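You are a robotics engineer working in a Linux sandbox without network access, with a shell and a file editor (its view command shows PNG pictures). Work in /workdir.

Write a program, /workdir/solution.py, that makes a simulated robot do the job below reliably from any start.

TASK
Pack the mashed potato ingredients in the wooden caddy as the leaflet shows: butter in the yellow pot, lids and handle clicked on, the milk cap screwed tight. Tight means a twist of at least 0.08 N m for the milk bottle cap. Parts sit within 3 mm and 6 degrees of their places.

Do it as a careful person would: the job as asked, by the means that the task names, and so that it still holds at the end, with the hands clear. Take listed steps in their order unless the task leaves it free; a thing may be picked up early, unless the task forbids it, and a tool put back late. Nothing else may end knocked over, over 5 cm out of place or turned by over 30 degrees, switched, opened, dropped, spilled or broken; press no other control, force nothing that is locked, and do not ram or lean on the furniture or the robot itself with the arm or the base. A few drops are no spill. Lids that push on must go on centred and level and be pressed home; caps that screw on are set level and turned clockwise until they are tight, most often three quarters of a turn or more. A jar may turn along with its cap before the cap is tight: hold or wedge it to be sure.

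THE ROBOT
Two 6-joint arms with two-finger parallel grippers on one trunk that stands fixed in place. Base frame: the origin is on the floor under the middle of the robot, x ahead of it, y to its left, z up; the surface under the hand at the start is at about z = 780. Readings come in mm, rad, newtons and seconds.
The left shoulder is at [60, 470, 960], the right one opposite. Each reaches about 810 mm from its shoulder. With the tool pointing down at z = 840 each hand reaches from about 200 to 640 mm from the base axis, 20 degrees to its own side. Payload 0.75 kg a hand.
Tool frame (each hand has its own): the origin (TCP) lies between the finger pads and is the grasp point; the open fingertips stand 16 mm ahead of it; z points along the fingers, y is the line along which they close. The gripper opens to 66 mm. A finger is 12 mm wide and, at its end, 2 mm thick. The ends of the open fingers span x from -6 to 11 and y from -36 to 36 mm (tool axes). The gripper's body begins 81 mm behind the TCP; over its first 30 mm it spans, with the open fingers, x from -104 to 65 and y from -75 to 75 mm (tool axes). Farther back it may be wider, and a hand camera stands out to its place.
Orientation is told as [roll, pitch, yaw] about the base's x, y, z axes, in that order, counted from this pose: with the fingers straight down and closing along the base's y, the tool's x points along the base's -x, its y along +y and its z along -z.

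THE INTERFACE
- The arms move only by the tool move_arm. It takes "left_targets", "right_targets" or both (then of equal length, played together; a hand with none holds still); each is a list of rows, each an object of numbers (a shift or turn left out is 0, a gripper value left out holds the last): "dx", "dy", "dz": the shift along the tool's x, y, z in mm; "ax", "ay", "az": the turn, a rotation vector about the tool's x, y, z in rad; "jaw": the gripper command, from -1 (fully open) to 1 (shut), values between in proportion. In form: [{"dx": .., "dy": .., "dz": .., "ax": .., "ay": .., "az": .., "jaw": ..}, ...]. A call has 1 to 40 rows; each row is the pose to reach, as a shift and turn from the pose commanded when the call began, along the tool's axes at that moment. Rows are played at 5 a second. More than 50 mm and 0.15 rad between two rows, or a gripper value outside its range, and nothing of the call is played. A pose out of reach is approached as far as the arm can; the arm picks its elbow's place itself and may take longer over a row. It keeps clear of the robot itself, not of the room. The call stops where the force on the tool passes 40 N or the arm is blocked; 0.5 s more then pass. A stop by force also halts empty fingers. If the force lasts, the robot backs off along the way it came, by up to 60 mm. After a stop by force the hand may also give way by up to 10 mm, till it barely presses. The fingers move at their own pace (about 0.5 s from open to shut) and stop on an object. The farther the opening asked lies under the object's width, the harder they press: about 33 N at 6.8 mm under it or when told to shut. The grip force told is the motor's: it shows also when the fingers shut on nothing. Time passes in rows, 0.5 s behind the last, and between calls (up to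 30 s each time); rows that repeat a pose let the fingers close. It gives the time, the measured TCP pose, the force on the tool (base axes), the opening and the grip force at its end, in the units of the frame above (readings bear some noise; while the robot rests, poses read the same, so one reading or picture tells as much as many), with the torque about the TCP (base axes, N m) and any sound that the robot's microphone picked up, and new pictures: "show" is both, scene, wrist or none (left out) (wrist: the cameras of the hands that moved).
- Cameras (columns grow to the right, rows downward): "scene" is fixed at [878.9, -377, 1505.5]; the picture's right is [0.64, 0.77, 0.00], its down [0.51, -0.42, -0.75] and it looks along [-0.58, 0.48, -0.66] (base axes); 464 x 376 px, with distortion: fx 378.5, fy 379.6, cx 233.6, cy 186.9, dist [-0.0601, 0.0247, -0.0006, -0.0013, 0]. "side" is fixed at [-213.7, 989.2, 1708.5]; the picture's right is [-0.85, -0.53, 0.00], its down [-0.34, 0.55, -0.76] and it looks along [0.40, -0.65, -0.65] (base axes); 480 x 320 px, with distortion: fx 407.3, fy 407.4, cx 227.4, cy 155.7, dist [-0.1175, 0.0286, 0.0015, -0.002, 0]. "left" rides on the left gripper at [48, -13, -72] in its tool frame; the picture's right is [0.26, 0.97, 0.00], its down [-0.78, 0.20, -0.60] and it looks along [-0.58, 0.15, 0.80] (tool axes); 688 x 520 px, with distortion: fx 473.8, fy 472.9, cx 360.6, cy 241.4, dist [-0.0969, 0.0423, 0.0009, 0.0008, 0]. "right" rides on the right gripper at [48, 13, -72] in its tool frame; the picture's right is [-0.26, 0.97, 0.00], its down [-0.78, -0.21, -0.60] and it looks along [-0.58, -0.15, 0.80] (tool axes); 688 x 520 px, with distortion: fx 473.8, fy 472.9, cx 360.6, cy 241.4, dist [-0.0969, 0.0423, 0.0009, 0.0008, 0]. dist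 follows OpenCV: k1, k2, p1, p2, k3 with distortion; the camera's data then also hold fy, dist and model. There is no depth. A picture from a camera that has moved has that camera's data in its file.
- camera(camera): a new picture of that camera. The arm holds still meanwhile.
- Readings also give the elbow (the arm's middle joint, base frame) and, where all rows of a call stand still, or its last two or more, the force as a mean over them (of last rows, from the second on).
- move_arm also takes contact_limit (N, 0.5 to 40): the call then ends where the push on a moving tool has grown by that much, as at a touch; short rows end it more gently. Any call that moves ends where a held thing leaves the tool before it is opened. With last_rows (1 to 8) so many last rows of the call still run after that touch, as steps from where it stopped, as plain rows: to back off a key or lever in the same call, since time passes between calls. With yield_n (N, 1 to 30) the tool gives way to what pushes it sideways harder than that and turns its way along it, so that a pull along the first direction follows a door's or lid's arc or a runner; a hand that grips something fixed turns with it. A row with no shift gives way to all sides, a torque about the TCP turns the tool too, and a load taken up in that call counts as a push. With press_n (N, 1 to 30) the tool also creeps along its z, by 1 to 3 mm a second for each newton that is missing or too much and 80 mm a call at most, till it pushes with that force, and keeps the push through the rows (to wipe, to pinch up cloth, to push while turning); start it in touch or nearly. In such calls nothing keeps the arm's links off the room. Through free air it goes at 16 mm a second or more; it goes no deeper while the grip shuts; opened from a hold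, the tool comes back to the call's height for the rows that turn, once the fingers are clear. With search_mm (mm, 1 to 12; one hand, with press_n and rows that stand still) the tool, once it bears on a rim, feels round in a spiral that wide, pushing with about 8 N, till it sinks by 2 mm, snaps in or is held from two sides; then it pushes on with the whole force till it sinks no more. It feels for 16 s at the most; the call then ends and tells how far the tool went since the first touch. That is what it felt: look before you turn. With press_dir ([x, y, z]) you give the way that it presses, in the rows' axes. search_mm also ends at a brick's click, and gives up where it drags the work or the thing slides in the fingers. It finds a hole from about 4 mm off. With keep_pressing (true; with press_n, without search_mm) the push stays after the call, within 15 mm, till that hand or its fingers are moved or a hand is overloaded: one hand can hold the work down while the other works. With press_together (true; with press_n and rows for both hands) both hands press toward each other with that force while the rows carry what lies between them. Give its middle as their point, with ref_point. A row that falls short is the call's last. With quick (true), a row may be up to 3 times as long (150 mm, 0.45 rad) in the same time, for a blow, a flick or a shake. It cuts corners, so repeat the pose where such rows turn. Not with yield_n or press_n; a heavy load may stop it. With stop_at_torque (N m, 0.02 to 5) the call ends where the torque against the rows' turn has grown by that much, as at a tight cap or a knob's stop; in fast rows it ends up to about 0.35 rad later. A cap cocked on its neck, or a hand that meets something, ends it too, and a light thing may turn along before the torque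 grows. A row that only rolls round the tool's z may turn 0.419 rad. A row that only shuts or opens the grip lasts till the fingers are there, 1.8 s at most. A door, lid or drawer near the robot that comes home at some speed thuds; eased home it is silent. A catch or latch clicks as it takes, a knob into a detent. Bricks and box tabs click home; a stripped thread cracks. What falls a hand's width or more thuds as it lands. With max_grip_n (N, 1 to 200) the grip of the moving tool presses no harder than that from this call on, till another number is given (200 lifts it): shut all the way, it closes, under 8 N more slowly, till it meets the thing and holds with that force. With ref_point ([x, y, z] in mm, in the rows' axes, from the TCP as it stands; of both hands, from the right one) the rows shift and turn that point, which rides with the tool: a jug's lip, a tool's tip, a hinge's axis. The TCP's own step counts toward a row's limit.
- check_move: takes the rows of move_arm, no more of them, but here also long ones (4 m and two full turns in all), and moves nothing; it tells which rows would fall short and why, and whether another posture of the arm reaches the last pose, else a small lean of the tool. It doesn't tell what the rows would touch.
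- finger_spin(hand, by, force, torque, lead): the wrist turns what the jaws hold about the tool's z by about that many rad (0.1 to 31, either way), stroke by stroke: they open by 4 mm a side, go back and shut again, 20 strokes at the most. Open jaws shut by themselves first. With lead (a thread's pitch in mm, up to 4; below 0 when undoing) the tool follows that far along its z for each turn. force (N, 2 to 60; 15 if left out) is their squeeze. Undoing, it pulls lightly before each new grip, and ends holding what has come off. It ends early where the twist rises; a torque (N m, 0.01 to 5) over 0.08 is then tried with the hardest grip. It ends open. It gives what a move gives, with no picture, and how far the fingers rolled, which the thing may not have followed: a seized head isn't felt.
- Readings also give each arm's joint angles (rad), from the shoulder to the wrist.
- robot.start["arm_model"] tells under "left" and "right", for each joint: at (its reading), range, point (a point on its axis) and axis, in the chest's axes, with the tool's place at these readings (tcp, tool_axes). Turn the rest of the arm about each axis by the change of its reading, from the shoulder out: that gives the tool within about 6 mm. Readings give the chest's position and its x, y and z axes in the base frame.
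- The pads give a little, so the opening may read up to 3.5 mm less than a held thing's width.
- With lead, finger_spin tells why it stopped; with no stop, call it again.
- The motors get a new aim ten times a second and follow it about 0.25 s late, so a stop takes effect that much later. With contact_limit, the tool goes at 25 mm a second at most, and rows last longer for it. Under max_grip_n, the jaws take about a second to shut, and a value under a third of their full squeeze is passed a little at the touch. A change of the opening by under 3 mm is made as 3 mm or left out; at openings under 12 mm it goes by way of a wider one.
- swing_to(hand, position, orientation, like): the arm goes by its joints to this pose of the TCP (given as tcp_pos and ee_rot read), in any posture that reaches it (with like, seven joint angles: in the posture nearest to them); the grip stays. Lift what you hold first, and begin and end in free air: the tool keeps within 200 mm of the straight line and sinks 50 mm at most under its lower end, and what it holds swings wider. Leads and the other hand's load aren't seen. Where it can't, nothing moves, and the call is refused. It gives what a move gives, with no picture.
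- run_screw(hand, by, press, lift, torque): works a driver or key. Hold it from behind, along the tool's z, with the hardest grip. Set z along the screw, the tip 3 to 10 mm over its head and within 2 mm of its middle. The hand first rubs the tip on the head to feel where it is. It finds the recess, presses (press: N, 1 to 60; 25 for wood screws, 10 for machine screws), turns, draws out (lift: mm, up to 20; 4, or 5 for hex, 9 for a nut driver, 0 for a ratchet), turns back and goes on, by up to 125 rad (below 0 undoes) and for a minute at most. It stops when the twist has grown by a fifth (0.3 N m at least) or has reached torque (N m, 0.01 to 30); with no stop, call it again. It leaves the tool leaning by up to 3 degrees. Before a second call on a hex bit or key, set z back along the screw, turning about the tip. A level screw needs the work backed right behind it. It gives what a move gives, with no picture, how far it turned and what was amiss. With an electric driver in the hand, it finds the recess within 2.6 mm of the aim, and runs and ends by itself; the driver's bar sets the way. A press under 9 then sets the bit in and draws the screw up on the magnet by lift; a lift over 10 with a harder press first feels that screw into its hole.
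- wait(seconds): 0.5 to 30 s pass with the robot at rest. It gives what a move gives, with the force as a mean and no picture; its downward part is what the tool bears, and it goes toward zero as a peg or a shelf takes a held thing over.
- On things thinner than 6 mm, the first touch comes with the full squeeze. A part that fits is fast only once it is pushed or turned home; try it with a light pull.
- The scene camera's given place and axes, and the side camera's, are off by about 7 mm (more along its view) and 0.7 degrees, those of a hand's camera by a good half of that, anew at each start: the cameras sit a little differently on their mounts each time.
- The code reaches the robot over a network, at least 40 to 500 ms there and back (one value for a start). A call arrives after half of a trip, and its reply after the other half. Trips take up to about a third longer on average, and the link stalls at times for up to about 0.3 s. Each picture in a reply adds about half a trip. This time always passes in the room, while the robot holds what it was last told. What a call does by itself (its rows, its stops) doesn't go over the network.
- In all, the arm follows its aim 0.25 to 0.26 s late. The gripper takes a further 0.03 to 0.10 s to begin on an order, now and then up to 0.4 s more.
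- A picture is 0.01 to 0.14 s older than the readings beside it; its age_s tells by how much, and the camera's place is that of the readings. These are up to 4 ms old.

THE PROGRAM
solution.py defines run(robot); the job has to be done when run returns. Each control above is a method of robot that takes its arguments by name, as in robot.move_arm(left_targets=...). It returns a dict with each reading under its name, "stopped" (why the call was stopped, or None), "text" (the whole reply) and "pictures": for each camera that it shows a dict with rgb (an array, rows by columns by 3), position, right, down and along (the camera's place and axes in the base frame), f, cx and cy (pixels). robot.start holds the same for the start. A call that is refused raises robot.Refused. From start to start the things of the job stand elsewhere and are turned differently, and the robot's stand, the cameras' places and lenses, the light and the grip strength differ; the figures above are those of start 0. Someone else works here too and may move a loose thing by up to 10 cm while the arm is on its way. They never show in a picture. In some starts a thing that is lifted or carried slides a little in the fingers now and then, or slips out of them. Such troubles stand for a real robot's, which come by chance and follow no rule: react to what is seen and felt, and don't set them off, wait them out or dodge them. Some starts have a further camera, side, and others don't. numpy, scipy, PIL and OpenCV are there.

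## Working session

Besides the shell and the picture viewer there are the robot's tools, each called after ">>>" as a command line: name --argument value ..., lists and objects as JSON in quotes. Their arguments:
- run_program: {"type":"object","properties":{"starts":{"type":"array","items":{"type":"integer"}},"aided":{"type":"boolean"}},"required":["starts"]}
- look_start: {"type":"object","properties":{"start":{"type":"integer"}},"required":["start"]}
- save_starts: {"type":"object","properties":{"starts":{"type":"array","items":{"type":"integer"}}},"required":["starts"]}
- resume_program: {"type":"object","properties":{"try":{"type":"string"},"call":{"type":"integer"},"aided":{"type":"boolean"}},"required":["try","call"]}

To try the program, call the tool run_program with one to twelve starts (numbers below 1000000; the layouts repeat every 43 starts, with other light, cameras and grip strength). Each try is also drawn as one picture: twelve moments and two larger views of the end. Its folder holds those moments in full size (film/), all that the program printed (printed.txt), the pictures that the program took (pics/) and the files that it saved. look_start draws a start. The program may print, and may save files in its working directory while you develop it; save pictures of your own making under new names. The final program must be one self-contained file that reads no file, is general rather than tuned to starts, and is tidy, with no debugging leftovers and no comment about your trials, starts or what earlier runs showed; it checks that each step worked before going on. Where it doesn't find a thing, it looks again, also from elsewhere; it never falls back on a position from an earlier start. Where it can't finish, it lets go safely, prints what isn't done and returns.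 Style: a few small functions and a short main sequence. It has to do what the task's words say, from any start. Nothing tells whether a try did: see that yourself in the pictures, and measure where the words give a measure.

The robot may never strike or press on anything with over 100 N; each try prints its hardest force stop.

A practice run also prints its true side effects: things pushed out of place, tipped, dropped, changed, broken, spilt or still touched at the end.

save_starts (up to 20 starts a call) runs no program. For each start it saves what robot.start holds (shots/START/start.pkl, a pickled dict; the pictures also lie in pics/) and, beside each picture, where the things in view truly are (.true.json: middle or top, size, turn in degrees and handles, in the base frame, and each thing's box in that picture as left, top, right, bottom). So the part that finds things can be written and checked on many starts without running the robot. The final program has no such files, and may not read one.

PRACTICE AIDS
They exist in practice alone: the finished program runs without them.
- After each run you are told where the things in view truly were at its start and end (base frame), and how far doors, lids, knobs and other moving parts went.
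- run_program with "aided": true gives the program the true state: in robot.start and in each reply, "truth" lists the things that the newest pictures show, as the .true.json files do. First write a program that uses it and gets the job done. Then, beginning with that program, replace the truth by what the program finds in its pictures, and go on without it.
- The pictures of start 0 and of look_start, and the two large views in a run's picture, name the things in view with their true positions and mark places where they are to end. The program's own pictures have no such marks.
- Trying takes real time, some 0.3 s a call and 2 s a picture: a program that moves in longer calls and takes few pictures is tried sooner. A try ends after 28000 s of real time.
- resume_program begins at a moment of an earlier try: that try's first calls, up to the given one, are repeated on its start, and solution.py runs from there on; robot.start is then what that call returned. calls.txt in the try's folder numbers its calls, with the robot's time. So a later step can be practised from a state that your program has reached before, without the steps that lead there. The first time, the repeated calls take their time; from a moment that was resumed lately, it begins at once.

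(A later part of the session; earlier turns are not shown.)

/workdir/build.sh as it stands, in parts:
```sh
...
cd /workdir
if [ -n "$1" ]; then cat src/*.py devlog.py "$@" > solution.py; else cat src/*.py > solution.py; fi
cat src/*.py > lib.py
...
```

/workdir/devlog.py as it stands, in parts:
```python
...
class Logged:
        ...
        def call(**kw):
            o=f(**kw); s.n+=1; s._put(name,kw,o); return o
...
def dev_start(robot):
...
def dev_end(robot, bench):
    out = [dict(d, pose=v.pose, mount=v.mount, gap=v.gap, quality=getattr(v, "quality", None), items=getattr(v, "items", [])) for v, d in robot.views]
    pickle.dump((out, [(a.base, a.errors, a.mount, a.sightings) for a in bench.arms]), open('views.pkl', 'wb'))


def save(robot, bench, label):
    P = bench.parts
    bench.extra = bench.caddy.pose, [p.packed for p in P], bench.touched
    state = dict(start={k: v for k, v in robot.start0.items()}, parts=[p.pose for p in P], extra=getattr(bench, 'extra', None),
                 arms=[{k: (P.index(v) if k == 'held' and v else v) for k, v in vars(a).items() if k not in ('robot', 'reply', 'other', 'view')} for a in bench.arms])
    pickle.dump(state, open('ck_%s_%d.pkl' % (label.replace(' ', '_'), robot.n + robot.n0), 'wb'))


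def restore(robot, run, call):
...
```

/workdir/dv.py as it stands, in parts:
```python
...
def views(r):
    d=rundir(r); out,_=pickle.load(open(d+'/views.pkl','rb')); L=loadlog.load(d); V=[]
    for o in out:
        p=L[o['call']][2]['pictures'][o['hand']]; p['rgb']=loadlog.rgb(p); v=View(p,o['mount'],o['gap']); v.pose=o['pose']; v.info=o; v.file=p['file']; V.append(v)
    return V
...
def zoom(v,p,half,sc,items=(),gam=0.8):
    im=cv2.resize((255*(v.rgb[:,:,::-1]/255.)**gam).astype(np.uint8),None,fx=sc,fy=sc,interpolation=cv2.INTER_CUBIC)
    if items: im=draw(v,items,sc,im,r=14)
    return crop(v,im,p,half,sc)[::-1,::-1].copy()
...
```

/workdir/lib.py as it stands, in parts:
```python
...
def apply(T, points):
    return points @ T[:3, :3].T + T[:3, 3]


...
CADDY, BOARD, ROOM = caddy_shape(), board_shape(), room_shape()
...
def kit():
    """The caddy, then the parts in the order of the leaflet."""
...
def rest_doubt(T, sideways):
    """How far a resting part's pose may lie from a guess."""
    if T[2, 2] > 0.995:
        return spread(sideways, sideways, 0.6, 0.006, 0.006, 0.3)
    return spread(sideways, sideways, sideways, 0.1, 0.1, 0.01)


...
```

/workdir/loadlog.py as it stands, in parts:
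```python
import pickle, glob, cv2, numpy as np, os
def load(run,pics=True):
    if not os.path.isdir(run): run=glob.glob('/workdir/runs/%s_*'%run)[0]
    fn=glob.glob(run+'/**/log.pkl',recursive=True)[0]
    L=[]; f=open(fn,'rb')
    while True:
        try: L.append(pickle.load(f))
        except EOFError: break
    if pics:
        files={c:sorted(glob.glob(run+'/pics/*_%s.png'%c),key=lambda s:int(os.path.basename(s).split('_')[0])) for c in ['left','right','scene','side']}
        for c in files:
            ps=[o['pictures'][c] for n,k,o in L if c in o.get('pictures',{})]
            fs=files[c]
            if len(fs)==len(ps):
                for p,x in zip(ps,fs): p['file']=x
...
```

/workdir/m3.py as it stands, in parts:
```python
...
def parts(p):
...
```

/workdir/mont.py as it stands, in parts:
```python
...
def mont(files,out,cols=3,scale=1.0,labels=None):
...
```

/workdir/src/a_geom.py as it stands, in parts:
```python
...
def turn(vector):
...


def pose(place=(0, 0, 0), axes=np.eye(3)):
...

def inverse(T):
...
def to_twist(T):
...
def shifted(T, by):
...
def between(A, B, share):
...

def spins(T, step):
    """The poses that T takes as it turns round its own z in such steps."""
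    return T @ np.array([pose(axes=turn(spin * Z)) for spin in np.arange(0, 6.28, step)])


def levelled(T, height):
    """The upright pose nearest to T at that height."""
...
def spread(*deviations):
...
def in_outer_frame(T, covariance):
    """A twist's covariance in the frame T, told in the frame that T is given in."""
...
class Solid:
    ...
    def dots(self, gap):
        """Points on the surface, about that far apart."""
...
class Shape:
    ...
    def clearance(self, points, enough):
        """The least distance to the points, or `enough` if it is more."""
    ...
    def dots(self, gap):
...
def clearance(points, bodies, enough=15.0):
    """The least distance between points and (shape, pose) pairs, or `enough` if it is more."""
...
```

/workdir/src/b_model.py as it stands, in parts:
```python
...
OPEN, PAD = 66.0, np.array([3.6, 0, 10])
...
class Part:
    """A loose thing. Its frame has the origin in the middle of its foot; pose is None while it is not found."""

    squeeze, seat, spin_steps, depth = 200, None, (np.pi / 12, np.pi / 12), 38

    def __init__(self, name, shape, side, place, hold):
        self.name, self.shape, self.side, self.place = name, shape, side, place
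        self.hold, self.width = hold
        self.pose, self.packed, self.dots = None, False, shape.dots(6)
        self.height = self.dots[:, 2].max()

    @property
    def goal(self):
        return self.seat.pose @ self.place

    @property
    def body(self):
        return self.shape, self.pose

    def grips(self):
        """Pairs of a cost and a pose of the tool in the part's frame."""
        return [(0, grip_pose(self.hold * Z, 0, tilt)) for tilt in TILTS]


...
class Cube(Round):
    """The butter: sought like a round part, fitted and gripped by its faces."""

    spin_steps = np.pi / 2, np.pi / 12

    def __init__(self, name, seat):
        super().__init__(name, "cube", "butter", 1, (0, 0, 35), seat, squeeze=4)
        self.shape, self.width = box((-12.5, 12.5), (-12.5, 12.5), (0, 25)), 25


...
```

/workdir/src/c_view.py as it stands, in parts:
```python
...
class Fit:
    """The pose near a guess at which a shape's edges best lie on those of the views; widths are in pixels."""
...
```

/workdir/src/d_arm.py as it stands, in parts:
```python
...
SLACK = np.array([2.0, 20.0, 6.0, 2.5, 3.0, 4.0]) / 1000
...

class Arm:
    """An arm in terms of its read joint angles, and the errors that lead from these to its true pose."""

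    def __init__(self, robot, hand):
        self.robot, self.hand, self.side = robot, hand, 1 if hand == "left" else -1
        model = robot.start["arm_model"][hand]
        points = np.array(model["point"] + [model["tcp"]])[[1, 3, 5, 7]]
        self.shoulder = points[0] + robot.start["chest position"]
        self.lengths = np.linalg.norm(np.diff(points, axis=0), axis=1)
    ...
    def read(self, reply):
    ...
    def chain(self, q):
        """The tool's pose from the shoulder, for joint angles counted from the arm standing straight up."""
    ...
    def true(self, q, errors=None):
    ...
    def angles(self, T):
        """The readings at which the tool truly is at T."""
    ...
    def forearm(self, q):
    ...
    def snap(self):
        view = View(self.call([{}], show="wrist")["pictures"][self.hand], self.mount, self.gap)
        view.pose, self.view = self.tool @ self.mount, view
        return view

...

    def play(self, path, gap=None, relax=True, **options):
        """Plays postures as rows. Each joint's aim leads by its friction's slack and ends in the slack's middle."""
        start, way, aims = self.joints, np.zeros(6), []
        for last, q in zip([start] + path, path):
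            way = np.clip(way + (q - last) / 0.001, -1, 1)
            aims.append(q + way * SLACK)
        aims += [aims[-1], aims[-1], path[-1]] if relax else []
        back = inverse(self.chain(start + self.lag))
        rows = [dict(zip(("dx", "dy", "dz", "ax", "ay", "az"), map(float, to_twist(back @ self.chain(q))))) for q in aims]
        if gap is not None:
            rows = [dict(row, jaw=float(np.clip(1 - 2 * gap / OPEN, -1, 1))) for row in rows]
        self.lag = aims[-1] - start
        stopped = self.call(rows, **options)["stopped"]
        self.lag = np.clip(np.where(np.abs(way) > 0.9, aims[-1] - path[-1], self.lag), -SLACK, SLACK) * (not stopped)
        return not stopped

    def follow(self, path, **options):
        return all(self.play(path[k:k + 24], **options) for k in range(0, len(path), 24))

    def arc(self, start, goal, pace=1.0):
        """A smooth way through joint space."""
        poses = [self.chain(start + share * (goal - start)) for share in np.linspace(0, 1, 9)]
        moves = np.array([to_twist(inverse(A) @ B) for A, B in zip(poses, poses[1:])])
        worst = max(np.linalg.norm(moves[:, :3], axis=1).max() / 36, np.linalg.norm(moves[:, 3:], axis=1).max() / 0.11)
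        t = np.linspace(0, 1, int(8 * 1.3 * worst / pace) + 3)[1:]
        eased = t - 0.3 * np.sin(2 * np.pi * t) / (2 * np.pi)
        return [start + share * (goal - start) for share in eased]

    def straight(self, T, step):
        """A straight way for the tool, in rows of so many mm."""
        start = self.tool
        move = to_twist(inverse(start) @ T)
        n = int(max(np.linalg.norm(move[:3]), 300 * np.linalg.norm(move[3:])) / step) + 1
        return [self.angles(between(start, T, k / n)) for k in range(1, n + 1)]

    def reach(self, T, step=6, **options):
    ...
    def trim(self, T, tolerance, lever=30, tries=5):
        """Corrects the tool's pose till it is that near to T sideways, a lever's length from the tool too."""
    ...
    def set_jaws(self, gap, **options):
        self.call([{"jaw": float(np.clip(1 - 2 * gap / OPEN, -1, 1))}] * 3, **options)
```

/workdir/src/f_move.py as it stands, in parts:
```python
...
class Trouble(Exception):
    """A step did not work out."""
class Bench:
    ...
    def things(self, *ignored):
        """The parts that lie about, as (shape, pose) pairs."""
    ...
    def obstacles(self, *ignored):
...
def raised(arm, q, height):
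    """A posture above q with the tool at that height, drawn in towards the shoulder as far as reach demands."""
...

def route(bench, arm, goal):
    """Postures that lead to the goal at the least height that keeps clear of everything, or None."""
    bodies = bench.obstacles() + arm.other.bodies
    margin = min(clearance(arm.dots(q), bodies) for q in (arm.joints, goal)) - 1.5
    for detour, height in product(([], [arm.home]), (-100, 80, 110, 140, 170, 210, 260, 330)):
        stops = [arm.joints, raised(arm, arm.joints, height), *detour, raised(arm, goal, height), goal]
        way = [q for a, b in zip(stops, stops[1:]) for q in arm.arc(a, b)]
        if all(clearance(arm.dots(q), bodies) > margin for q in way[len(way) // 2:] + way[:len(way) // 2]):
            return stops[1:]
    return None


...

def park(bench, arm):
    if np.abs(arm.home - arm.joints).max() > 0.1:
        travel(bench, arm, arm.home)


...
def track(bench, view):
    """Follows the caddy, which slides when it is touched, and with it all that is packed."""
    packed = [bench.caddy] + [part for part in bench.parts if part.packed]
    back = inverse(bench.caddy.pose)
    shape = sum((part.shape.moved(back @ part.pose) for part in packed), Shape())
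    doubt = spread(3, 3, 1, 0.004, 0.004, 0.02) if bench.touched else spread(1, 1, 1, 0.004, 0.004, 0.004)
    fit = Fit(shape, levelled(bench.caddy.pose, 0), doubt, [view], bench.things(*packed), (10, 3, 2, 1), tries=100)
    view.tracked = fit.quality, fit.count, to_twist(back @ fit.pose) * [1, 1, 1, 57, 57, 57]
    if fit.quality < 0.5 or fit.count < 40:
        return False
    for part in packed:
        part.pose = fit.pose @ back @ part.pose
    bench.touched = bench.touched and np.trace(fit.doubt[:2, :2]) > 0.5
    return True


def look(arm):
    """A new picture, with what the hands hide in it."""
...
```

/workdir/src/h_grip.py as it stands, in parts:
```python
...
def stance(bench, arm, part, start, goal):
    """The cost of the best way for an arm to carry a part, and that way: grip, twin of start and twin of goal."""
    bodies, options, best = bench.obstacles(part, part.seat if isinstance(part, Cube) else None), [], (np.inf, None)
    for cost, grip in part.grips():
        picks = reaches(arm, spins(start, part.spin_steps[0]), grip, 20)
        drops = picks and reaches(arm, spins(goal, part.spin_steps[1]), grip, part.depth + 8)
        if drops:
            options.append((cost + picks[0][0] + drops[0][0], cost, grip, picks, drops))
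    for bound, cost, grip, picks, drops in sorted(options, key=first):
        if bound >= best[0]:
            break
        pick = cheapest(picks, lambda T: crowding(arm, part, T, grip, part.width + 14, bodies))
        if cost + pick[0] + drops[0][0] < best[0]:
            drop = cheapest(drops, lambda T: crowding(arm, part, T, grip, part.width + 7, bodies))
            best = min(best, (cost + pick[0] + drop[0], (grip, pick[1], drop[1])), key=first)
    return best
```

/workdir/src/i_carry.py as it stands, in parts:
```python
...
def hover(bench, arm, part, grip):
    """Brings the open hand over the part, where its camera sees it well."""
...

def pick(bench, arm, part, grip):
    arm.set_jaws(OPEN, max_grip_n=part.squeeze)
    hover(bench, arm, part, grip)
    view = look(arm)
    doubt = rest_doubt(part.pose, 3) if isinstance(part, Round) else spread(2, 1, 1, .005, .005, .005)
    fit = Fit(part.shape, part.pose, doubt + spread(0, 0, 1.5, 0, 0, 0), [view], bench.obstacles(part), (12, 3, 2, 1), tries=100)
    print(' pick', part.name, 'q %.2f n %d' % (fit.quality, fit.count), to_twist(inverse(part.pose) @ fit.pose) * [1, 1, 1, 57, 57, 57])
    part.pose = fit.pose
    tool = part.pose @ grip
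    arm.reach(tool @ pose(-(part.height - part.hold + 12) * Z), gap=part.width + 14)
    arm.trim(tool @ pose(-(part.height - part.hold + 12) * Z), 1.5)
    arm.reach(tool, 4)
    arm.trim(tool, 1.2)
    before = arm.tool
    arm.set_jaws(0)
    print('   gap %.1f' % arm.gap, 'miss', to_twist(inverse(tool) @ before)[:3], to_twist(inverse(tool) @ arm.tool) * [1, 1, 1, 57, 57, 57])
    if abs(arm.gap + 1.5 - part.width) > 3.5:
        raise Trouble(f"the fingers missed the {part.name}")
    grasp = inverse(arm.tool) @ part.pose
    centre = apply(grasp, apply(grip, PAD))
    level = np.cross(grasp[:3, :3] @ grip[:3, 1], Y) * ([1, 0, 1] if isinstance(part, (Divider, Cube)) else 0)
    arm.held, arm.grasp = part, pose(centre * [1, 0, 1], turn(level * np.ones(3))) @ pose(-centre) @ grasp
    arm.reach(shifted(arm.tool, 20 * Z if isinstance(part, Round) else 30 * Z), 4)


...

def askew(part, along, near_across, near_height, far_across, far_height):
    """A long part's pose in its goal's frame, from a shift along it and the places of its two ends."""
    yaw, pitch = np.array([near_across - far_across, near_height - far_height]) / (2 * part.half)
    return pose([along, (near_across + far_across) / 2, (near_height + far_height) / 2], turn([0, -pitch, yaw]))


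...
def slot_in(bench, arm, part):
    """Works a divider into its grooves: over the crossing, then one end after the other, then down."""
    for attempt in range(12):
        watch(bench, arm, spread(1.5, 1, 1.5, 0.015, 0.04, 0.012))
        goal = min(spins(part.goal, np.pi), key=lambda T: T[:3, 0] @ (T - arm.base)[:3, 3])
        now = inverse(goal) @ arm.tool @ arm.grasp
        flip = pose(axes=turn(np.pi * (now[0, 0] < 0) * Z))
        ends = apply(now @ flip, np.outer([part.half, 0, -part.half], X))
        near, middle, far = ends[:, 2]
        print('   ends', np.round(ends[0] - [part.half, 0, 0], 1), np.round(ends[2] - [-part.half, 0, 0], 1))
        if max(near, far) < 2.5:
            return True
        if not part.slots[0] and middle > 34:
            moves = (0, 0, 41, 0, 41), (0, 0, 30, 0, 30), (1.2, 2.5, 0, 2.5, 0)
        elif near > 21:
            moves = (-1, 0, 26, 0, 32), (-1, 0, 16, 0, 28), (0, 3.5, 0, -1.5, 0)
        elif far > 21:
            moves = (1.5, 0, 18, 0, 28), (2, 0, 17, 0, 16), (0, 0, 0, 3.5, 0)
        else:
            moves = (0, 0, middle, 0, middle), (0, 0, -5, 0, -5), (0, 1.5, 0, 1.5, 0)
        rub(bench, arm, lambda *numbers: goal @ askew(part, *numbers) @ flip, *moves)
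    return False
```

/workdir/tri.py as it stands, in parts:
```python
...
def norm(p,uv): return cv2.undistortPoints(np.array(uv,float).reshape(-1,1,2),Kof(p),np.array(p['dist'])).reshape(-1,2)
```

>>> resume_program --try "013_start6" --call 67 --aided true

```text
start 6: the program ran to its end; ended at 588 s after 124 calls; force stops 0; side effects: none; picture: runs/024_start6/film.png
truly, at the start (base frame, mm): long divider middle [560.0, -330.0, 811.0], turned -90.0 degrees; short divider middle [515.0, -330.0, 811.0], turned -90.0 degrees; short divider middle [470.0, -330.0, 811.0], turned -90.0 degrees; garlic pot middle [344.0, 320.0, 820.0], turned -33.0 degrees; celery leaves pot middle [353.0, 240.0, 820.0], turned -90.0 degrees; cream cheese pot middle [353.0, 155.0, 820.0], turned -90.0 degrees; butter pot middle [455.0, 351.0, 820.0], turned 156.0 degrees; butter cube middle [443.0, 240.0, 804.0], turned -78.0 degrees; small milk bottle middle [363.0, -245.0, 837.0], turned -90.0 degrees; salt shaker middle [408.0, -370.0, 823.0], turned -90.0 degrees; pepper shaker middle [408.0, -432.0, 823.0], turned -90.0 degrees; purple pot lid middle [533.0, 240.0, 798.0], turned -90.0 degrees; green pot lid middle [443.0, 155.0, 798.0], turned -90.0 degrees; blue pot lid middle [533.0, 325.0, 798.0], turned -90.0 degrees; yellow pot lid middle [533.0, 155.0, 798.0], turned -90.0 degrees; milk bottle cap middle [348.0, -315.0, 799.0], turned -90.0 degrees
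truly, at the end (base frame, mm): long divider middle [403.0, -43.0, 817.0], turned -91.0 degrees; short divider middle [403.0, -80.0, 817.0], turned 179.0 degrees; short divider middle [404.0, -6.0, 817.0], turned 179.0 degrees; garlic pot middle [344.0, 320.0, 820.0], turned -33.0 degrees; celery leaves pot middle [353.0, 240.0, 820.0], turned -90.0 degrees; cream cheese pot middle [353.0, 155.0, 820.0], turned -90.0 degrees; butter pot middle [455.0, 351.0, 820.0], turned 156.0 degrees; butter cube middle [443.0, 240.0, 804.0], turned -78.0 degrees; small milk bottle middle [363.0, -245.0, 837.0], turned -90.0 degrees; salt shaker middle [408.0, -370.0, 823.0], turned -90.0 degrees; pepper shaker middle [408.0, -432.0, 823.0], turned -90.0 degrees; purple pot lid middle [533.0, 240.0, 798.0], turned -90.0 degrees; green pot lid middle [443.0, 155.0, 798.0], turned -90.0 degrees; blue pot lid middle [533.0, 325.0, 798.0], turned -90.0 degrees; yellow pot lid middle [533.0, 155.0, 798.0], turned -90.0 degrees; milk bottle cap middle [348.0, -315.0, 799.0], turned -90.0 degrees
.3 -0.8 48.5] [-0.2  1.3 45.9]
   watch q 0.66 n 131 [ 0.2 -0.3 -0.4 -0.   0.4 -0.1] caddy 0.62 454 [ 0.3 -0.1 -0.1  0.  -0.1  0. ]
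   ends [-1.9 -0.1 37.6] [-1.9  0.5 37.5]
   watch q 0.67 n 130 [-0.1 -0.1 -0.  -0.   0.2 -0.1] caddy 0.64 447 [-0.2 -0.1 -0.1 -0.1  0.1 -0.1]
   ends [-1.1 -0.1 34.6] [-1.1  0.1 35.2]
   watch q 0.69 n 127 [ 0.5 -0.1 -0.4 -0.3 -0.4  0.3] caddy 0.66 446 [ 0.7  0.3 -0.6  0.1 -0.1  0.1]
   ends [-0.5  0.3 30.4] [-0.5 -0.3 31.5]
   watch q 0.70 n 115 [ 0.   0.1 -0.4 -0.3  0.1  0.1] caddy 0.66 437 [-0.1  0.3  0.2 -0.1 -0.  -0. ]
   ends [-2.6  0.8 16.2] [-2.1 -0.  27.9]
   watch q 0.74 n 109 [-0.2 -0.1  0.   0.  -0.1  0. ] caddy 0.68 430 [-4.1  1.1  0.1  0.   0.1  0. ]
   ends [-0.6  0.8 18.6] [-0.6  0.5 17.3]
   watch q 0.66 n 78 [ 0.   0.3  0.4  0.4 -0.7 -0.2] caddy 0.66 382 [-1.5  3.  -0.1  0.1  0.1  0. ]
   ends [-1.   1.1 -1.4] [-1.   1.2  1.4]
   TRUE [(array([  97., -280.,   19.]), 0, -90.0), (array([-5., 40., 25.]), 0, -180.0)]
 pick right short divider q 0.61 n 100 [-1.34  0.75 -0.56 -0.04 -0.07 -0.03]
   gap 3.8 miss [ 0.5  -0.06  0.11] [ 0.49 -0.46  0.02  0.06  0.03 -0.25]
   watch q 0.72 n 135 [ 0.7 -0.1  0.7 -0.7  0.3 -0.7] caddy 0.69 605 [-0.9 -0.2 -0.2 -0.3  0.   0. ]
   ends [-2.4 -1.2 47.1] [-2.3  0.3 47.4]
   watch q 0.70 n 133 [-0.6 -0.2  0.1 -0.   0.3 -0.1] caddy 0.69 603 [-0.3 -0.5  0.1 -0.1  0.   0. ]
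   ends [-0.1 -1.2 33.4] [-0.1 -1.1 33. ]
   watch q 0.70 n 120 [-0.1 -0.1  0.1 -0.2  0.8  0.1] caddy 0.70 579 [-0.4 -0.6 -0.1  0.   0.1  0.2]
   ends [-0.6  0.4 16.9] [-0.3  0.5 26.7]
   watch q 0.69 n 120 [ 0.4  0.1 -0.2 -0.4 -1.6 -0.1] caddy 0.68 590 [-1.8  0.9 -0.   0.1 -0.  -0.5]
   ends [-1.  -0.  20.4] [-1.  -1.  24.5]
   watch q 0.69 n 121 [ 0.7  0.1 -0.2 -0.2 -2.  -0.2] caddy 0.70 592 [-1.3  0.8  0.4 -0.  -0.  -0.4]
   ends [-0.4 -0.2 19.8] [-0.3 -1.2 24.4]
   watch q 0.70 n 121 [ 0.6  0.3 -0.2  0.2 -1.4  0.2] caddy 0.67 590 [-1.9  0.7 -0.2 -0.  -0.  -0.2]
   ends [-0.2 -0.4 21. ] [-0.1 -2.5 24.9]
   watch q 0.70 n 119 [-0.  -0.3  0.1  0.4  0.5 -0.2] caddy 0.63 588 [ 0.7  0.2 -0.1 -0.2 -0.1  0. ]
   ends [-0.5  0.9 14.9] [-0.1  1.1 25.9]
   watch q 0.65 n 118 [-0.3  0.3 -0.5  0.  -0.1 -0.1] caddy 0.64 581 [-4.8  0.7 -0.3  0.1  0.  -0.1]
   ends [ 0.7  0.8 16.7] [ 0.7  0.5 15.2]
   watch q 0.73 n 92 [-0.1  0.3  0.3 -0.4  0.9  0.1] caddy 0.65 571 [ 0.1  2.1 -0.   0.1  0.1  0.4]
   ends [ 0.  -0.5  0.5] [ 0.   0.1 -0.5]
   TRUE [(array([-15., -30.,  25.]), 0, 179.0), (array([-14.,  44.,  25.]), 0, 179.0)]
```

```bash
cd /workdir && head -30 runs/024_start6/printed.txt; cat > z1.py <<'E'
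from dv import *
import sys
V=views('024'); K={p.name:p for p in kit()}
ims=[]
for i in range(-7,-1):
    v=V[i]; it=dict(v.info['items']); C=it['caddy']
    items=[(K['right short divider'].shape,it['right short divider'],(255,0,255)),(CADDY,C,(0,255,0))]
    ims.append(zoom(v,apply(C,np.array([60,-37,40.],float)),190,6,items,gam=0.6))
mont(ims,'v/a.png',3,1,None)
E
python3 z1.py
```

```text
 pick long divider q 0.67 n 140 [-0.72  0.83 -0.43 -0.02 -0.08 -0.04]
   gap 3.8 miss [0.31 0.86 1.93] [ 0.4  -0.43  0.64  0.01 -0.01 -0.27]
   watch q 0.70 n 229 [-0.3  1.1  1.1 -0.   0.  -0.7] caddy 0.73 284 [-0.6  0.1 -0.5 -0.1  0.1 -0. ]
   ends [ 0.9 -3.5 34. ] [ 0.9 -0.7 34.5]
   watch q 0.69 n 225 [0.2 0.2 0.1 0.2 0.1 0. ] caddy 0.76 289 [-0.2 -0.3 -0.1  0.1  0.1 -0. ]
   ends [-2.  -0.7 18.4] [-1.7 -0.4 30.4]
   watch q 0.70 n 220 [-0.3  0.2  0.1 -0.2 -0.  -0.1] caddy 0.78 288 [ 0.1 -1.6 -0.1  0.  -0.  -0.2]
   ends [ 0.8  0.2 16.9] [ 0.8  0.  15.2]
   watch q 0.67 n 162 [ 0.5  0.2  0.5 -0.8  0.   0.1] caddy 0.76 288 [ 0.2  0.3 -0.1 -0.  -0.   0. ]
   ends [-0.1  0.  -0.7] [-0.1 -0.2 -1. ]
   TRUE [(array([ 0., -1., 25.]), 0, -90.0)]
 pick left short divider q 0.76 n 104 [-1.92  0.72 -1.38 -0.03 -0.07 -0.07]
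   gap 3.9 miss [0.46 0.03 0.22] [ 0.44 -0.28  0.02  0.23  0.2  -0.36]
   watch q 0.67 n 133 [ 2.1 -0.4  1.8 -0.3  0.7 -0.7] caddy 0.62 456 [ 1.5 -0.2  0.7 -0.1 -0.2  0. ]
   ends [-0.3 -0.8 48.5] [-0.2  1.3 45.9]
   watch q 0.66 n 131 [ 0.2 -0.3 -0.4 -0.   0.4 -0.1] caddy 0.62 454 [ 0.3 -0.1 -0.1  0.  -0.1  0. ]
   ends [-1.9 -0.1 37.6] [-1.9  0.5 37.5]
   watch q 0.67 n 130 [-0.1 -0.1 -0.  -0.   0.2 -0.1] caddy 0.64 447 [-0.2 -0.1 -0.1 -0.1  0.1 -0.1]
   ends [-1.1 -0.1 34.6] [-1.1  0.1 35.2]
   watch q 0.69 n 127 [ 0.5 -0.1 -0.4 -0.3 -0.4  0.3] caddy 0.66 446 [ 0.7  0.3 -0.6  0.1 -0.1  0.1]
   ends [-0.5  0.3 30.4] [-0.5 -0.3 31.5]
   watch q 0.70 n 115 [ 0.   0.1 -0.4 -0.3  0.1  0.1] caddy 0.66 437 [-0.1  0.3  0.2 -0.1 -0.  -0. ]
   ends [-2.6  0.8 16.2] [-2.1 -0.  27.9]
   watch q 0.74 n 109 [-0.2 -0.1  0.   0.  -0.1  0. ] caddy 0.68 430 [-4.1  1.1  0.1  0.   0.1  0. ]
   ends [-0.6  0.8 18.6] [-0.6  0.5 17.3]
   watch q 0.66 n 78 [ 0.   0.3  0.4  0.4 -0.7 -0.2] caddy 0.66 382 [-1.5  3.  -0.1  0.1  0.1  0. ]
   ends [-1.   1.1 -1.4] [-1.   1.2  1.4]
   TRUE [(array([  97., -280.,   19.]), 0, -90.0), (array([-5., 40., 25.]), 0, -180.0)]
 pick right short divider q 0.61 n 100 [-1.34  0.75 -0.56 -0.04 -0.07 -0.03]
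   gap 3.8 miss [ 0.5  -0.06  0.11] [ 0.49 -0.46  0.02  0.06  0.03 -0.25]
```

View /workdir/v/a.png

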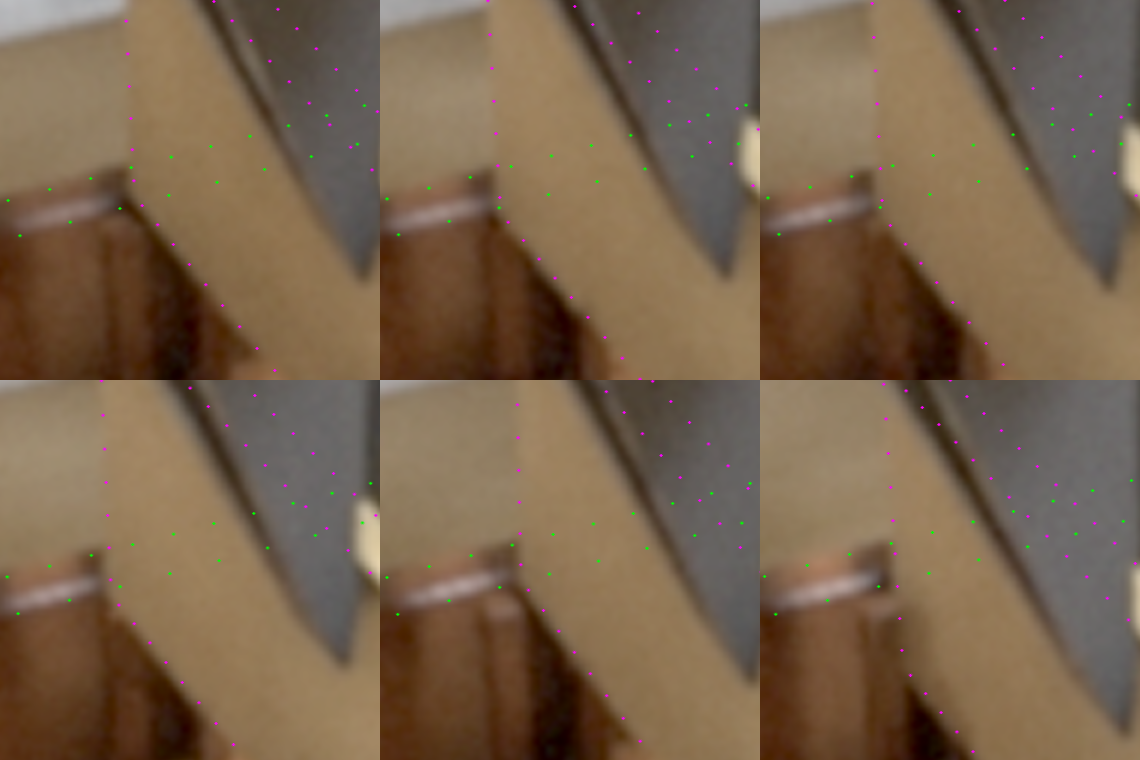

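```bash
cd /workdir
ls runs/024_start6/ && python3 - <<'E'
import loadlog
L=loadlog.load('runs/024_start6')
n,kw,d=L[-3]
print({k:(v if k not in('text','truth','pictures') else '...') for k,v in d.items()})
print(d['text'][:900])
print([ (i,l) for i,(n,kw,d) in enumerate(L) for l in d.get('text','').split('\n') if not l.startswith(('left','right','time','chest','truth'))][:10])
E
```

```text
calls.txt
ck_above_left_short_divider_112.pkl
ck_above_long_divider_82.pkl
ck_above_right_short_divider_156.pkl
ck_done_left_short_divider_138.pkl
ck_done_long_divider_95.pkl
ck_done_right_short_divider_191.pkl
film
film.png
log.pkl
pics
printed.txt
solution.py
views.pkl
{'stopped': None, 'text': '...', 'time': 582.6, 'left_tcp_pos': [287.1, -14.5, 948.7], 'left_ee_rot': [0.101, -0.409, -0.792], 'left_force': [0.1, 0.4, -0.6], 'left_mean force': [-0.27, -0.28, -0.14], 'left_torque': [0.02, -0.02, -0.02], 'left_finger_gap': 66.0, 'left_finger_force': 0.0, 'left_joint angles': [1.23, 0.431, 0.0, 1.396, -0.312, 1.005, 0.585], 'left_elbow': [119.9, 301.0, 1207.9], 'right_tcp_pos': [423.6, -79.6, 840.3], 'right_ee_rot': [0.028, -0.029, 0.01], 'right_force': [-2.1, -2.2, -1.0], 'right_mean force': [-1.39, -2.45, 0.14], 'right_torque': [-0.07, -0.03, 0.02], 'right_finger_gap': 3.8, 'right_finger_force': 32.9, 'right_joint angles': [0.822, 0.73, 0.0, 1.196, -0.002, 1.176, 0.81], 'right_elbow': [226.2, -291.1, 1144.0], "left joints allow a turn about the tool's z of": [3.491, -2.443], 'chest position': [-0.0, -0.1, 960.1], 'chest axes': [[1.0, 0.0, 0.0], [0.0, 1.0, 0.0], [0.0, 0.0, 1.0]], 'truth': '...', 'pictures': '...'}
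time: 582.6
left_tcp_pos: [287.1, -14.5, 948.7]
left_ee_rot: [0.101, -0.409, -0.792]
left_force: [0.1, 0.4, -0.6]
left_mean force: [-0.27, -0.28, -0.14]
left_torque: [0.02, -0.02, -0.02]
left_finger_gap: 66.0
left_finger_force: 0.0
left_joint angles: [1.23, 0.431, 0.0, 1.396, -0.312, 1.005, 0.585]
left_elbow: [119.9, 301.0, 1207.9]
right_tcp_pos: [423.6, -79.6, 840.3]
right_ee_rot: [0.028, -0.029, 0.01]
right_force: [-2.1, -2.2, -1.0]
right_mean force: [-1.39, -2.45, 0.14]
right_torque: [-0.07, -0.03, 0.02]
right_finger_gap: 3.8
right_finger_force: 32.9
right_joint angles: [0.822, 0.73, 0.0, 1.196, -0.002, 1.176, 0.81]
right_elbow: [226.2, -291.1, 1144.0]
left joints allow a turn about the tool's z of: [3.491, -2.443]
chest position: [-0.0, -0.1, 960.1]
chest axes: [[1.0, 0.0, 0.0], [0.0, 1.0, 0.0], [0.0, 0.0, 1.0]]
[]
```

```bash
cd /workdir && python3 - <<'E'
import re
s=open('src/d_arm.py').read()
s=s.replace('''        view.pose, self.view = self.tool @ self.mount, view
''','''        view.pose, view.wood, self.view = self.tool @ self.mount, self.view.wood, view
''')
a=s.index('    def play('); b=s.index('    def follow(')
s=s[:a]+'''    def rows(self, aims):
        """The rows that lead the motors' aim through these postures, in steps that the robot accepts."""
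        last, rows = self.chain(self.joints + self.lag), []
        back = inverse(last)
        for T in map(self.chain, aims):
            n = int(strides(last, T, 48, 0.14)) + 1
            rows += [to_twist(back @ between(last, T, (k + 1) / n)) for k in range(n)]
            last = T
        return [dict(zip(("dx", "dy", "dz", "ax", "ay", "az"), map(float, row))) for row in rows]

    def play(self, path, gap=None, **options):
        """Plays postures as rows. Each joint's aim leads by its friction's slack and ends in the slack's middle."""
        start, way, aims = self.joints, np.zeros(6), []
        for last, q in zip([start] + path, path):
            way = np.clip(way + (q - last) / 0.001, -1, 1)
            aims.append(q + way * SLACK)
        rows = [dict(row, **jaw(gap)) for row in self.rows(aims + [aims[-1], aims[-1], path[-1]])]
        self.lag = path[-1] - start
        stopped = self.call(rows, **options)["stopped"]
        self.lag = np.clip(self.lag * (np.abs(way) < 0.9), -SLACK, SLACK) * (not stopped)
        return not stopped

'''+s[b:]
s=s.replace('''        moves = np.array([to_twist(inverse(A) @ B) for A, B in zip(poses, poses[1:])])
        worst = max(np.linalg.norm(moves[:, :3], axis=1).max() / 36, np.linalg.norm(moves[:, 3:], axis=1).max() / 0.11)
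''','''        worst = max(strides(A, B, 36, 0.11) for A, B in zip(poses, poses[1:]))
''')
s=s.replace('''        start = self.tool
        move = to_twist(inverse(start) @ T)
        n = int(max(np.linalg.norm(move[:3]), 300 * np.linalg.norm(move[3:])) / step) + 1
        return [self.angles(between(start, T, k / n)) for k in range(1, n + 1)]
''','''        n = int(strides(self.tool, T, step, step / 300)) + 1
        return [self.angles(between(self.tool, T, (k + 1) / n)) for k in range(n)]
''')
s=s.replace('''        self.call([{"jaw": float(np.clip(1 - 2 * gap / OPEN, -1, 1))}] * 3, **options)
''','''        self.call([jaw(gap)] * 3, **options)

    def press(self, force, rows=10, **options):
        """Presses straight down; tells whether something clicked."""
        reply = self.call([{}] * rows, press_n=force, press_dir=(-self.tool[2, :3]).tolist(), **options)
        self.lag = np.zeros(6)
        return "click" in reply["text"]
''')
s=s.replace('''class Arm:''','''def jaw(gap):
    return {} if gap is None else {"jaw": float(np.clip(1 - 2 * gap / OPEN, -1, 1))}


class Arm:''')
open('src/d_arm.py','w').write(s)

s=open('src/a_geom.py').read()
s=s.replace('''def spins(''','''def strides(A, B, length, angle):
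    """How many steps of at most that length and angle lie between two poses."""
    move = to_twist(inverse(A) @ B)
    return max(np.linalg.norm(move[:3]) / length, np.linalg.norm(move[3:]) / angle)


def spins(''')
open('src/a_geom.py','w').write(s)

s=open('src/c_view.py').read()
s+='''

class Search(Fit):
    """A fit in one view from many starts, up to about a centimetre off the guess."""

    def __init__(self, shape, guess, doubt, view, bodies):
        width = 6 * view.focal[0] / np.linalg.norm((guess - view.pose)[:3, 3])
        super().__init__(shape, guess, doubt, [view], bodies, (width, 3, 2, 1), tries=100)
        self.found = self.quality > 0.5 and self.count > 15
'''
open('src/c_view.py','w').write(s)

s=open('src/f_move.py').read()
a=s.index('def route('); b=s.index('def park(')
s=s[:a]+'''def upright(arm, q):
    """The posture near q, with the wrist where it is, in which the held part stands upright."""
    T, wrist = arm.true(q) @ arm.grasp, arm.forearm(q)[:3, 3]
    return arm.angles(pose(wrist, levelled(T, 0)[:3, :3] @ T[:3, :3].T) @ pose(-wrist) @ arm.true(q))


def route(bench, arm, goal):
    """Postures that lead to the goal at the least height that keeps clear of everything, or None."""
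    bodies = bench.obstacles() + arm.other.bodies
    margin = min(clearance(arm.dots(q), bodies) for q in (arm.joints, goal)) - 1.5
    level = arm.held and min((arm.true(q) @ arm.grasp)[2, 2] for q in (arm.joints, goal)) > 0.98
    for detour, height in product(([], [arm.home]), (-100, 80, 110, 140, 170, 210, 260, 330)):
        stops = [arm.joints, raised(arm, arm.joints, height), *detour, raised(arm, goal, height), goal]
        way = [q for a, b in zip(stops, stops[1:]) if np.abs(a - b).max() > 1e-3 for q in arm.arc(a, b)][:-1]
        way = [upright(arm, q) if level else q for q in way]
        if all(clearance(arm.dots(q), bodies) > margin for q in way[len(way) // 2:] + way[:len(way) // 2]):
            return way + [goal]
    return None


def travel(bench, arm, goal):
    way = route(bench, arm, goal)
    if way is None:
        raise Trouble(f"the {arm.hand} hand finds no free way")
    if not arm.follow(way):
        raise Trouble(f"the {arm.hand} hand was stopped: {arm.reply['stopped']}")


'''+s[b:]
s=s.replace("Fit(shape, levelled(bench.caddy.pose, 0), doubt, [view], bench.things(*packed), (10, 3, 2, 1), tries=100)","Search(shape, levelled(bench.caddy.pose, 0), doubt, view, bench.things(*packed))")
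s=s.replace("    view.tracked = fit.quality, fit.count, to_twist(back @ fit.pose) * [1, 1, 1, 57, 57, 57]\n","    note(view, 'track', bench.caddy, fit)\n")
open('src/f_move.py','w').write(s)

s=open('src/i_carry.py').read()
a=s.index('def pick('); b=s.index('def askew(')
s=s[:a]+'''def spot(bench, part, view):
    """Measures the pose of a resting part in a view; tells whether it is there."""
    doubt = rest_doubt(part.pose, 3) if isinstance(part, Round) else spread(2, 1, 1, .005, .005, .005)
    fit = Search(part.shape, part.pose, doubt + spread(0, 0, 1, 0, 0, 0), view, bench.obstacles(part))
    note(view, 'spot', part, fit)
    if fit.found:
        part.pose = fit.pose
    return fit.found


def pick(bench, arm, part, grip):
    arm.set_jaws(OPEN, max_grip_n=part.squeeze)
    hover(bench, arm, part, grip)
    if not spot(bench, part, look(arm)):
        raise Trouble(f"the {part.name} is not where it was")
    tool = part.pose @ grip
    before = tool @ pose(-(part.height - part.hold + 12) * Z)
    arm.reach(before, gap=part.width + 14)
    arm.trim(before, 1.5)
    arm.reach(tool, 4)
    arm.trim(tool, 1.2)
    arm.set_jaws(0)
    tell('grip', to_twist(inverse(tool) @ arm.tool), arm)
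    if abs(arm.gap + 1.5 - part.width) > 3.5:
        raise Trouble(f"the fingers missed the {part.name}")
    grasp = inverse(arm.tool) @ part.pose
    centre = apply(grasp, apply(grip, PAD))
    level = np.cross(grasp[:3, :3] @ grip[:3, 1], Y) * ([1, 0, 1] if isinstance(part, (Divider, Cube)) else 0)
    arm.held, arm.grasp = part, pose(centre * [1, 0, 1], turn(level * np.ones(3))) @ pose(-centre) @ grasp
    arm.reach(shifted(arm.tool, 20 * Z if isinstance(part, Round) else 30 * Z), 4)


def release(bench, arm):
    part = arm.held
    arm.set_jaws(part.width + part.opening)
    part.pose, arm.held = arm.tool @ arm.grasp, None
    arm.reach(arm.tool @ pose(-(part.height - part.hold + 20) * Z), 4)


def watch(bench, arm, eye):
    """Lets a hand's camera measure how the part sits in this hand, and where its seat is."""
    part, view = arm.held, look(eye)
    doubt = in_outer_frame(inverse(arm.grasp) @ pose(PAD), spread(1.5, 1 if eye is arm.other else 0.5, 2, 0.015, 0.04, 0.012))
    fit = Search(part.shape, arm.tool @ arm.grasp, doubt, view, bench.things())
    note(view, 'held', part, fit, arm.tool @ arm.grasp)
    if fit.found:
        arm.grasp = inverse(arm.tool) @ fit.pose
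    view.covers.append((part.shape, arm.tool @ arm.grasp))
    track(bench, view)
    if part.seat is not bench.caddy:
        spot(bench, part.seat, view)


'''+s[b:]
s=s.replace("watch(bench, arm, spread(1.5, 1, 1.5, 0.015, 0.04, 0.012))","watch(bench, arm, arm.other)")
s=s.replace("(0, 3.5, 0, -1.5, 0)","(0, 4.5, 0, -1.5, 0)").replace("(0, 0, 0, 3.5, 0)","(0, 0, 0, 4.5, 0)")
open('src/i_carry.py','w').write(s)

s=open('src/b_model.py').read()
s=s.replace("squeeze, seat, spin_steps, depth = 200, None, (np.pi / 12, np.pi / 12), 38","squeeze, seat, spin_steps, depth, opening = 200, None, (np.pi / 12, np.pi / 12), 38, 7")
s=s.replace("    spin_steps = np.pi / 2, np.pi / 12\n","    spin_steps, opening = (np.pi / 2, np.pi / 12), 3\n")
open('src/b_model.py','w').write(s)
s=open('src/h_grip.py').read()
s=s.replace("part.width + 7,","part.width + part.opening,")
open('src/h_grip.py','w').write(s)

s=open('devlog.py').read()
s+='''

DEG = np.array([1, 1, 1, 57.3, 57.3, 57.3])


def fmt(v):
    return '[' + ' '.join('%.1f' % x for x in v) + ']'


def note(view, label, part, fit, guess=None):
    guess = part.pose if guess is None else guess
    print('    %s %s q%.2f n%d' % (label, part.name, fit.quality, fit.count), fmt(to_twist(inverse(pose(guess[:3, 3])) @ fit.pose @ inverse(pose(axes=guess[:3, :3]))) * DEG))
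    view.items = getattr(view, 'items', []) + [(part.name, fit.pose)]


def extra(arm):
    r = arm.reply
    return ' | '.join(l for l in r['text'].split('\\n') if not l.startswith(('left_', 'right_', 'left joints', 'right joints', 'time', 'chest', 'truth')))[:250]


def tell(label, twist, arm):
    print('   ', label, fmt(np.array(twist) * DEG), 'F', fmt(arm.reply[arm.hand + '_force']), 'gap %.1f' % arm.gap, extra(arm))


def at(label, arm, goal):
    T = arm.tool @ arm.grasp
    tell(label, to_twist(inverse(pose(goal[:3, 3])) @ T @ inverse(pose(axes=levelled(T, 0)[:3, :3]))), arm)


TRUE_NAMES = {'yellow pot': 'butter pot', 'green pot': 'celery leaves pot', 'blue pot': 'cream cheese pot', 'purple pot': 'garlic pot', 'butter': 'butter cube', 'milk bottle': 'small milk bottle', 'milk cap': 'milk bottle cap', 'salt': 'salt shaker', 'pepper': 'pepper shaker'}


def truth(arm, part):
    T = arm.reply.get('truth', [])
    L = [t for t in T if t['name'] == 'long divider']
    name = TRUE_NAMES.get(part.name, part.name.replace(' lid', ' pot lid'))
    for t in T:
        if t['name'] == name and L:
            a = np.radians((L[0]['yaw'] + 180) % 180 - 90)
            c = turn(-a * Z) @ (np.array(t['centre']) - L[0]['centre'])
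            print('    TRUE', part.name, fmt([c[0], c[1], t['foot_top_z'][0] - 792, t['foot_top_z'][1] - 792]), 'tilt', t['tilt'])
'''
open('devlog.py','w').write(s)
E
cat > t_c.py <<'E'


def target(arm, part):
    return pose(part.goal[:3, 3], levelled(arm.tool @ arm.grasp, 0)[:3, :3])


def fetch(bench, part):
    arm = bench.arms[part.side < 0]
    park(bench, arm.other)
    cost, (grip, part.pose, goal) = stance(bench, arm, part, part.pose, part.goal)
    print(part.name, 'cost %.2f tilt %.0f' % (cost, np.degrees(np.arccos(-grip[2, 2]))))
    pick(bench, arm, part, grip)
    travel(bench, arm, arm.angles(shifted(goal, (part.depth + 8) * Z) @ inverse(arm.grasp)))
    watch(bench, arm, arm)
    return arm


def check(bench, arm, part):
    arm.set_jaws(OPEN)
    view = look(arm); track(bench, view); spot(bench, part, view)
    print('    off', fmt(to_twist(inverse(part.goal) @ part.pose)[:3])); truth(arm, part)
    part.packed = True


def run(robot):
    robot = dev_start(robot); bench = restore(robot, '024', 191)
    try:
        for part in bench.parts[3:8]:
            arm = fetch(bench, part)
            goal = target(arm, part)
            T = lambda z: shifted(goal, z * Z) @ inverse(arm.grasp)
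            h = 4 if part.kind == 'pot' else 24
            arm.reach(T(h)); arm.trim(T(h), 1.0); at('over', arm, goal)
            arm.reach(T(-1.5), 3); at('down', arm, goal)
            release(bench, arm)
            if part.kind == 'cube': part.pose = shifted(part.pose, -30 * Z)
            check(bench, arm, part)
            save(robot, bench, 'done ' + part.name)
        part = bench.parts[8]
        arm = fetch(bench, part)
        save(robot, bench, 'above ' + part.name)
    finally:
        dev_end(robot, bench)
E
./build.sh t_c.py
```

```text
1466 solution.py
```

>>> resume_program --try "024_start6" --call 191 --aided true

```text
start 6: the program ran to its end; ended at 830 s after 101 calls; force stops 0; side effects: caddy butter lid is still touched; picture: runs/025_start6/film.png
truly, at the start (base frame, mm): long divider middle [560.0, -330.0, 811.0], turned -90.0 degrees; short divider middle [515.0, -330.0, 811.0], turned -90.0 degrees; short divider middle [470.0, -330.0, 811.0], turned -90.0 degrees; garlic pot middle [344.0, 320.0, 820.0], turned -33.0 degrees; celery leaves pot middle [353.0, 240.0, 820.0], turned -90.0 degrees; cream cheese pot middle [353.0, 155.0, 820.0], turned -90.0 degrees; butter pot middle [455.0, 351.0, 820.0], turned 156.0 degrees; butter cube middle [443.0, 240.0, 804.0], turned -78.0 degrees; small milk bottle middle [363.0, -245.0, 837.0], turned -90.0 degrees; salt shaker middle [408.0, -370.0, 823.0], turned -90.0 degrees; pepper shaker middle [408.0, -432.0, 823.0], turned -90.0 degrees; purple pot lid middle [533.0, 240.0, 798.0], turned -90.0 degrees; green pot lid middle [443.0, 155.0, 798.0], turned -90.0 degrees; blue pot lid middle [533.0, 325.0, 798.0], turned -90.0 degrees; yellow pot lid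 middle [533.0, 155.0, 798.0], turned -90.0 degrees; milk bottle cap middle [348.0, -315.0, 799.0], turned -90.0 degrees
truly, at the end (base frame, mm): long divider middle [398.0, -41.0, 817.0], turned -91.0 degrees; short divider middle [398.0, -78.0, 817.0], turned 179.0 degrees; short divider middle [399.0, -4.0, 817.0], turned 179.0 degrees; garlic pot middle [366.0, 32.0, 826.0], turned -46.0 degrees; celery leaves pot middle [368.0, -43.0, 826.0], turned -107.0 degrees; cream cheese pot middle [442.0, 30.0, 826.0], turned -86.0 degrees; butter pot middle [438.0, -35.0, 826.0], turned 79.0 degrees; butter cube middle [435.0, -31.0, 826.0], turned -146.0 degrees; small milk bottle middle [363.0, -245.0, 837.0], turned -90.0 degrees; salt shaker middle [408.0, -370.0, 823.0], turned -90.0 degrees; pepper shaker middle [408.0, -432.0, 823.0], turned -90.0 degrees; purple pot lid middle [533.0, 240.0, 798.0], turned -90.0 degrees; green pot lid middle [443.0, 155.0, 798.0], turned -90.0 degrees; blue pot lid middle [533.0, 325.0, 798.0], turned -90.0 degrees; yellow pot lid middle [442.0, -42.0, 875.0], turned -115.0 degrees; milk bottle cap middle [348.0, -315.0, 799.0], turned -90.0 degrees
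0]
    track caddy q0.43 n325 [-2.6 1.3 1.4 0.1 -0.3 -0.3]
    over [-0.4 0.5 4.1 -0.1 -0.0 0.0] F [-2.8 5.1 -2.4] gap 49.0 
    down [1.1 -1.1 3.2 -0.1 -0.3 0.0] F [1.8 -2.9 -0.4] gap 49.0 
    track caddy q0.39 n495 [-0.4 1.4 1.6 0.2 -0.5 -0.4]
    spot green pot q0.76 n171 [0.9 0.8 -0.8 0.2 0.2 -0.1]
    off [0.7 -1.4 2.1]
    TRUE green pot [-30.0 -2.5 6.0 62.0] tilt 0
blue pot cost 0.03 tilt 5
    spot blue pot q0.78 n185 [0.1 -0.7 -0.4 -0.0 0.0 -0.1]
    grip [-0.2 0.2 -0.5 0.2 0.0 0.1] F [1.4 -1.4 -0.7] gap 45.0 
    held blue pot q0.36 n158 [0.3 -1.2 -1.9 -0.0 0.3 -0.0]
    track caddy q0.35 n341 [1.1 -0.0 -0.3 0.1 -0.1 0.0]
    over [0.5 0.2 3.8 -0.1 -0.3 -0.0] F [-3.9 4.9 -2.1] gap 45.0 
    down [0.7 -1.9 1.7 -0.3 -0.1 -0.0] F [1.5 -2.7 3.1] gap 45.0 
    track caddy q0.33 n322 [0.9 -0.1 -0.5 0.4 -0.2 -0.1]
    spot blue pot q0.59 n173 [0.8 -0.9 -1.7 0.1 0.0 0.0]
    off [1.4 -2.7 -0.1]
    TRUE blue pot [42.8 71.8 6.0 62.0] tilt 0
purple pot cost 0.00 tilt 0
    spot purple pot q0.84 n162 [0.4 -0.2 -1.3 0.0 0.5 -0.0]
    grip [0.8 0.9 -0.5 0.1 0.2 0.1] F [-0.4 -0.1 -0.6] gap 49.4 
    held purple pot q0.64 n173 [0.1 -0.3 0.3 0.0 0.3 0.0]
    track caddy q0.28 n468 [0.4 0.8 0.4 -0.0 -0.3 -0.2]
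    over [0.7 -0.4 5.3 0.0 -0.3 -0.0] F [1.5 -3.1 0.1] gap 49.4 
    down [-0.7 -0.5 1.4 -0.2 0.2 -0.0] F [-1.8 1.9 1.0] gap 49.4 
    track caddy q0.40 n695 [-0.1 1.4 1.1 0.1 -0.2 -0.3]
    spot purple pot q0.78 n177 [-1.1 0.3 0.3 -0.1 0.3 -0.1]
    off [-0.9 -0.4 1.7]
    TRUE purple pot [-33.3 72.4 6.0 62.0] tilt 0
butter cost 0.40 tilt 20
    spot butter q0.82 n54 [3.4 -0.6 -2.3 -0.2 0.2 1.7]
    grip [-1.3 0.2 -0.6 0.3 -0.2 0.1] F [-0.5 1.4 1.0] gap 24.1 
    held butter q0.62 n51 [2.3 -1.5 -1.1 0.4 -0.9 0.4]
    track caddy q0.35 n241 [-1.0 0.2 0.8 -0.4 -0.1 -0.1]
    spot yellow pot q0.20 n86 [1.2 6.4 -0.4 0.0 -0.0 0.0]
    over [0.6 -0.0 24.6 -0.2 -0.2 -0.0] F [-1.9 3.8 -1.6] gap 24.1 
    down [1.5 -2.9 9.2 -1.0 -0.7 0.0] F [-2.0 2.6 1.4] gap 24.1 
    track caddy q0.24 n372 [-0.8 0.9 1.1 -0.0 -0.2 -0.0]
    spot butter q0.00 n0 [0.0 0.0 0.0 0.0 0.0 0.0]
    off [2.2 -0.9 -20.9]
    TRUE butter [36.8 10.6 22.0 47.0] tilt 90
yellow lid cost 0.44 tilt 20
    spot yellow lid q0.70 n54 [4.4 -1.9 -1.3 0.1 0.3 -0.0]
    grip [-1.4 -0.3 -1.5 0.2 -0.0 -0.0] F [-1.8 0.8 0.9] gap 55.4 
    held yellow lid q0.53 n72 [-0.2 0.9 1.3 0.3 0.8 -0.1]
    track caddy q0.28 n204 [-0.8 0.6 1.0 0.1 -0.2 -0.1]
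    spot yellow pot q0.30 n61 [-0.3 1.7 -1.4 -0.1 -0.0 0.0]
```

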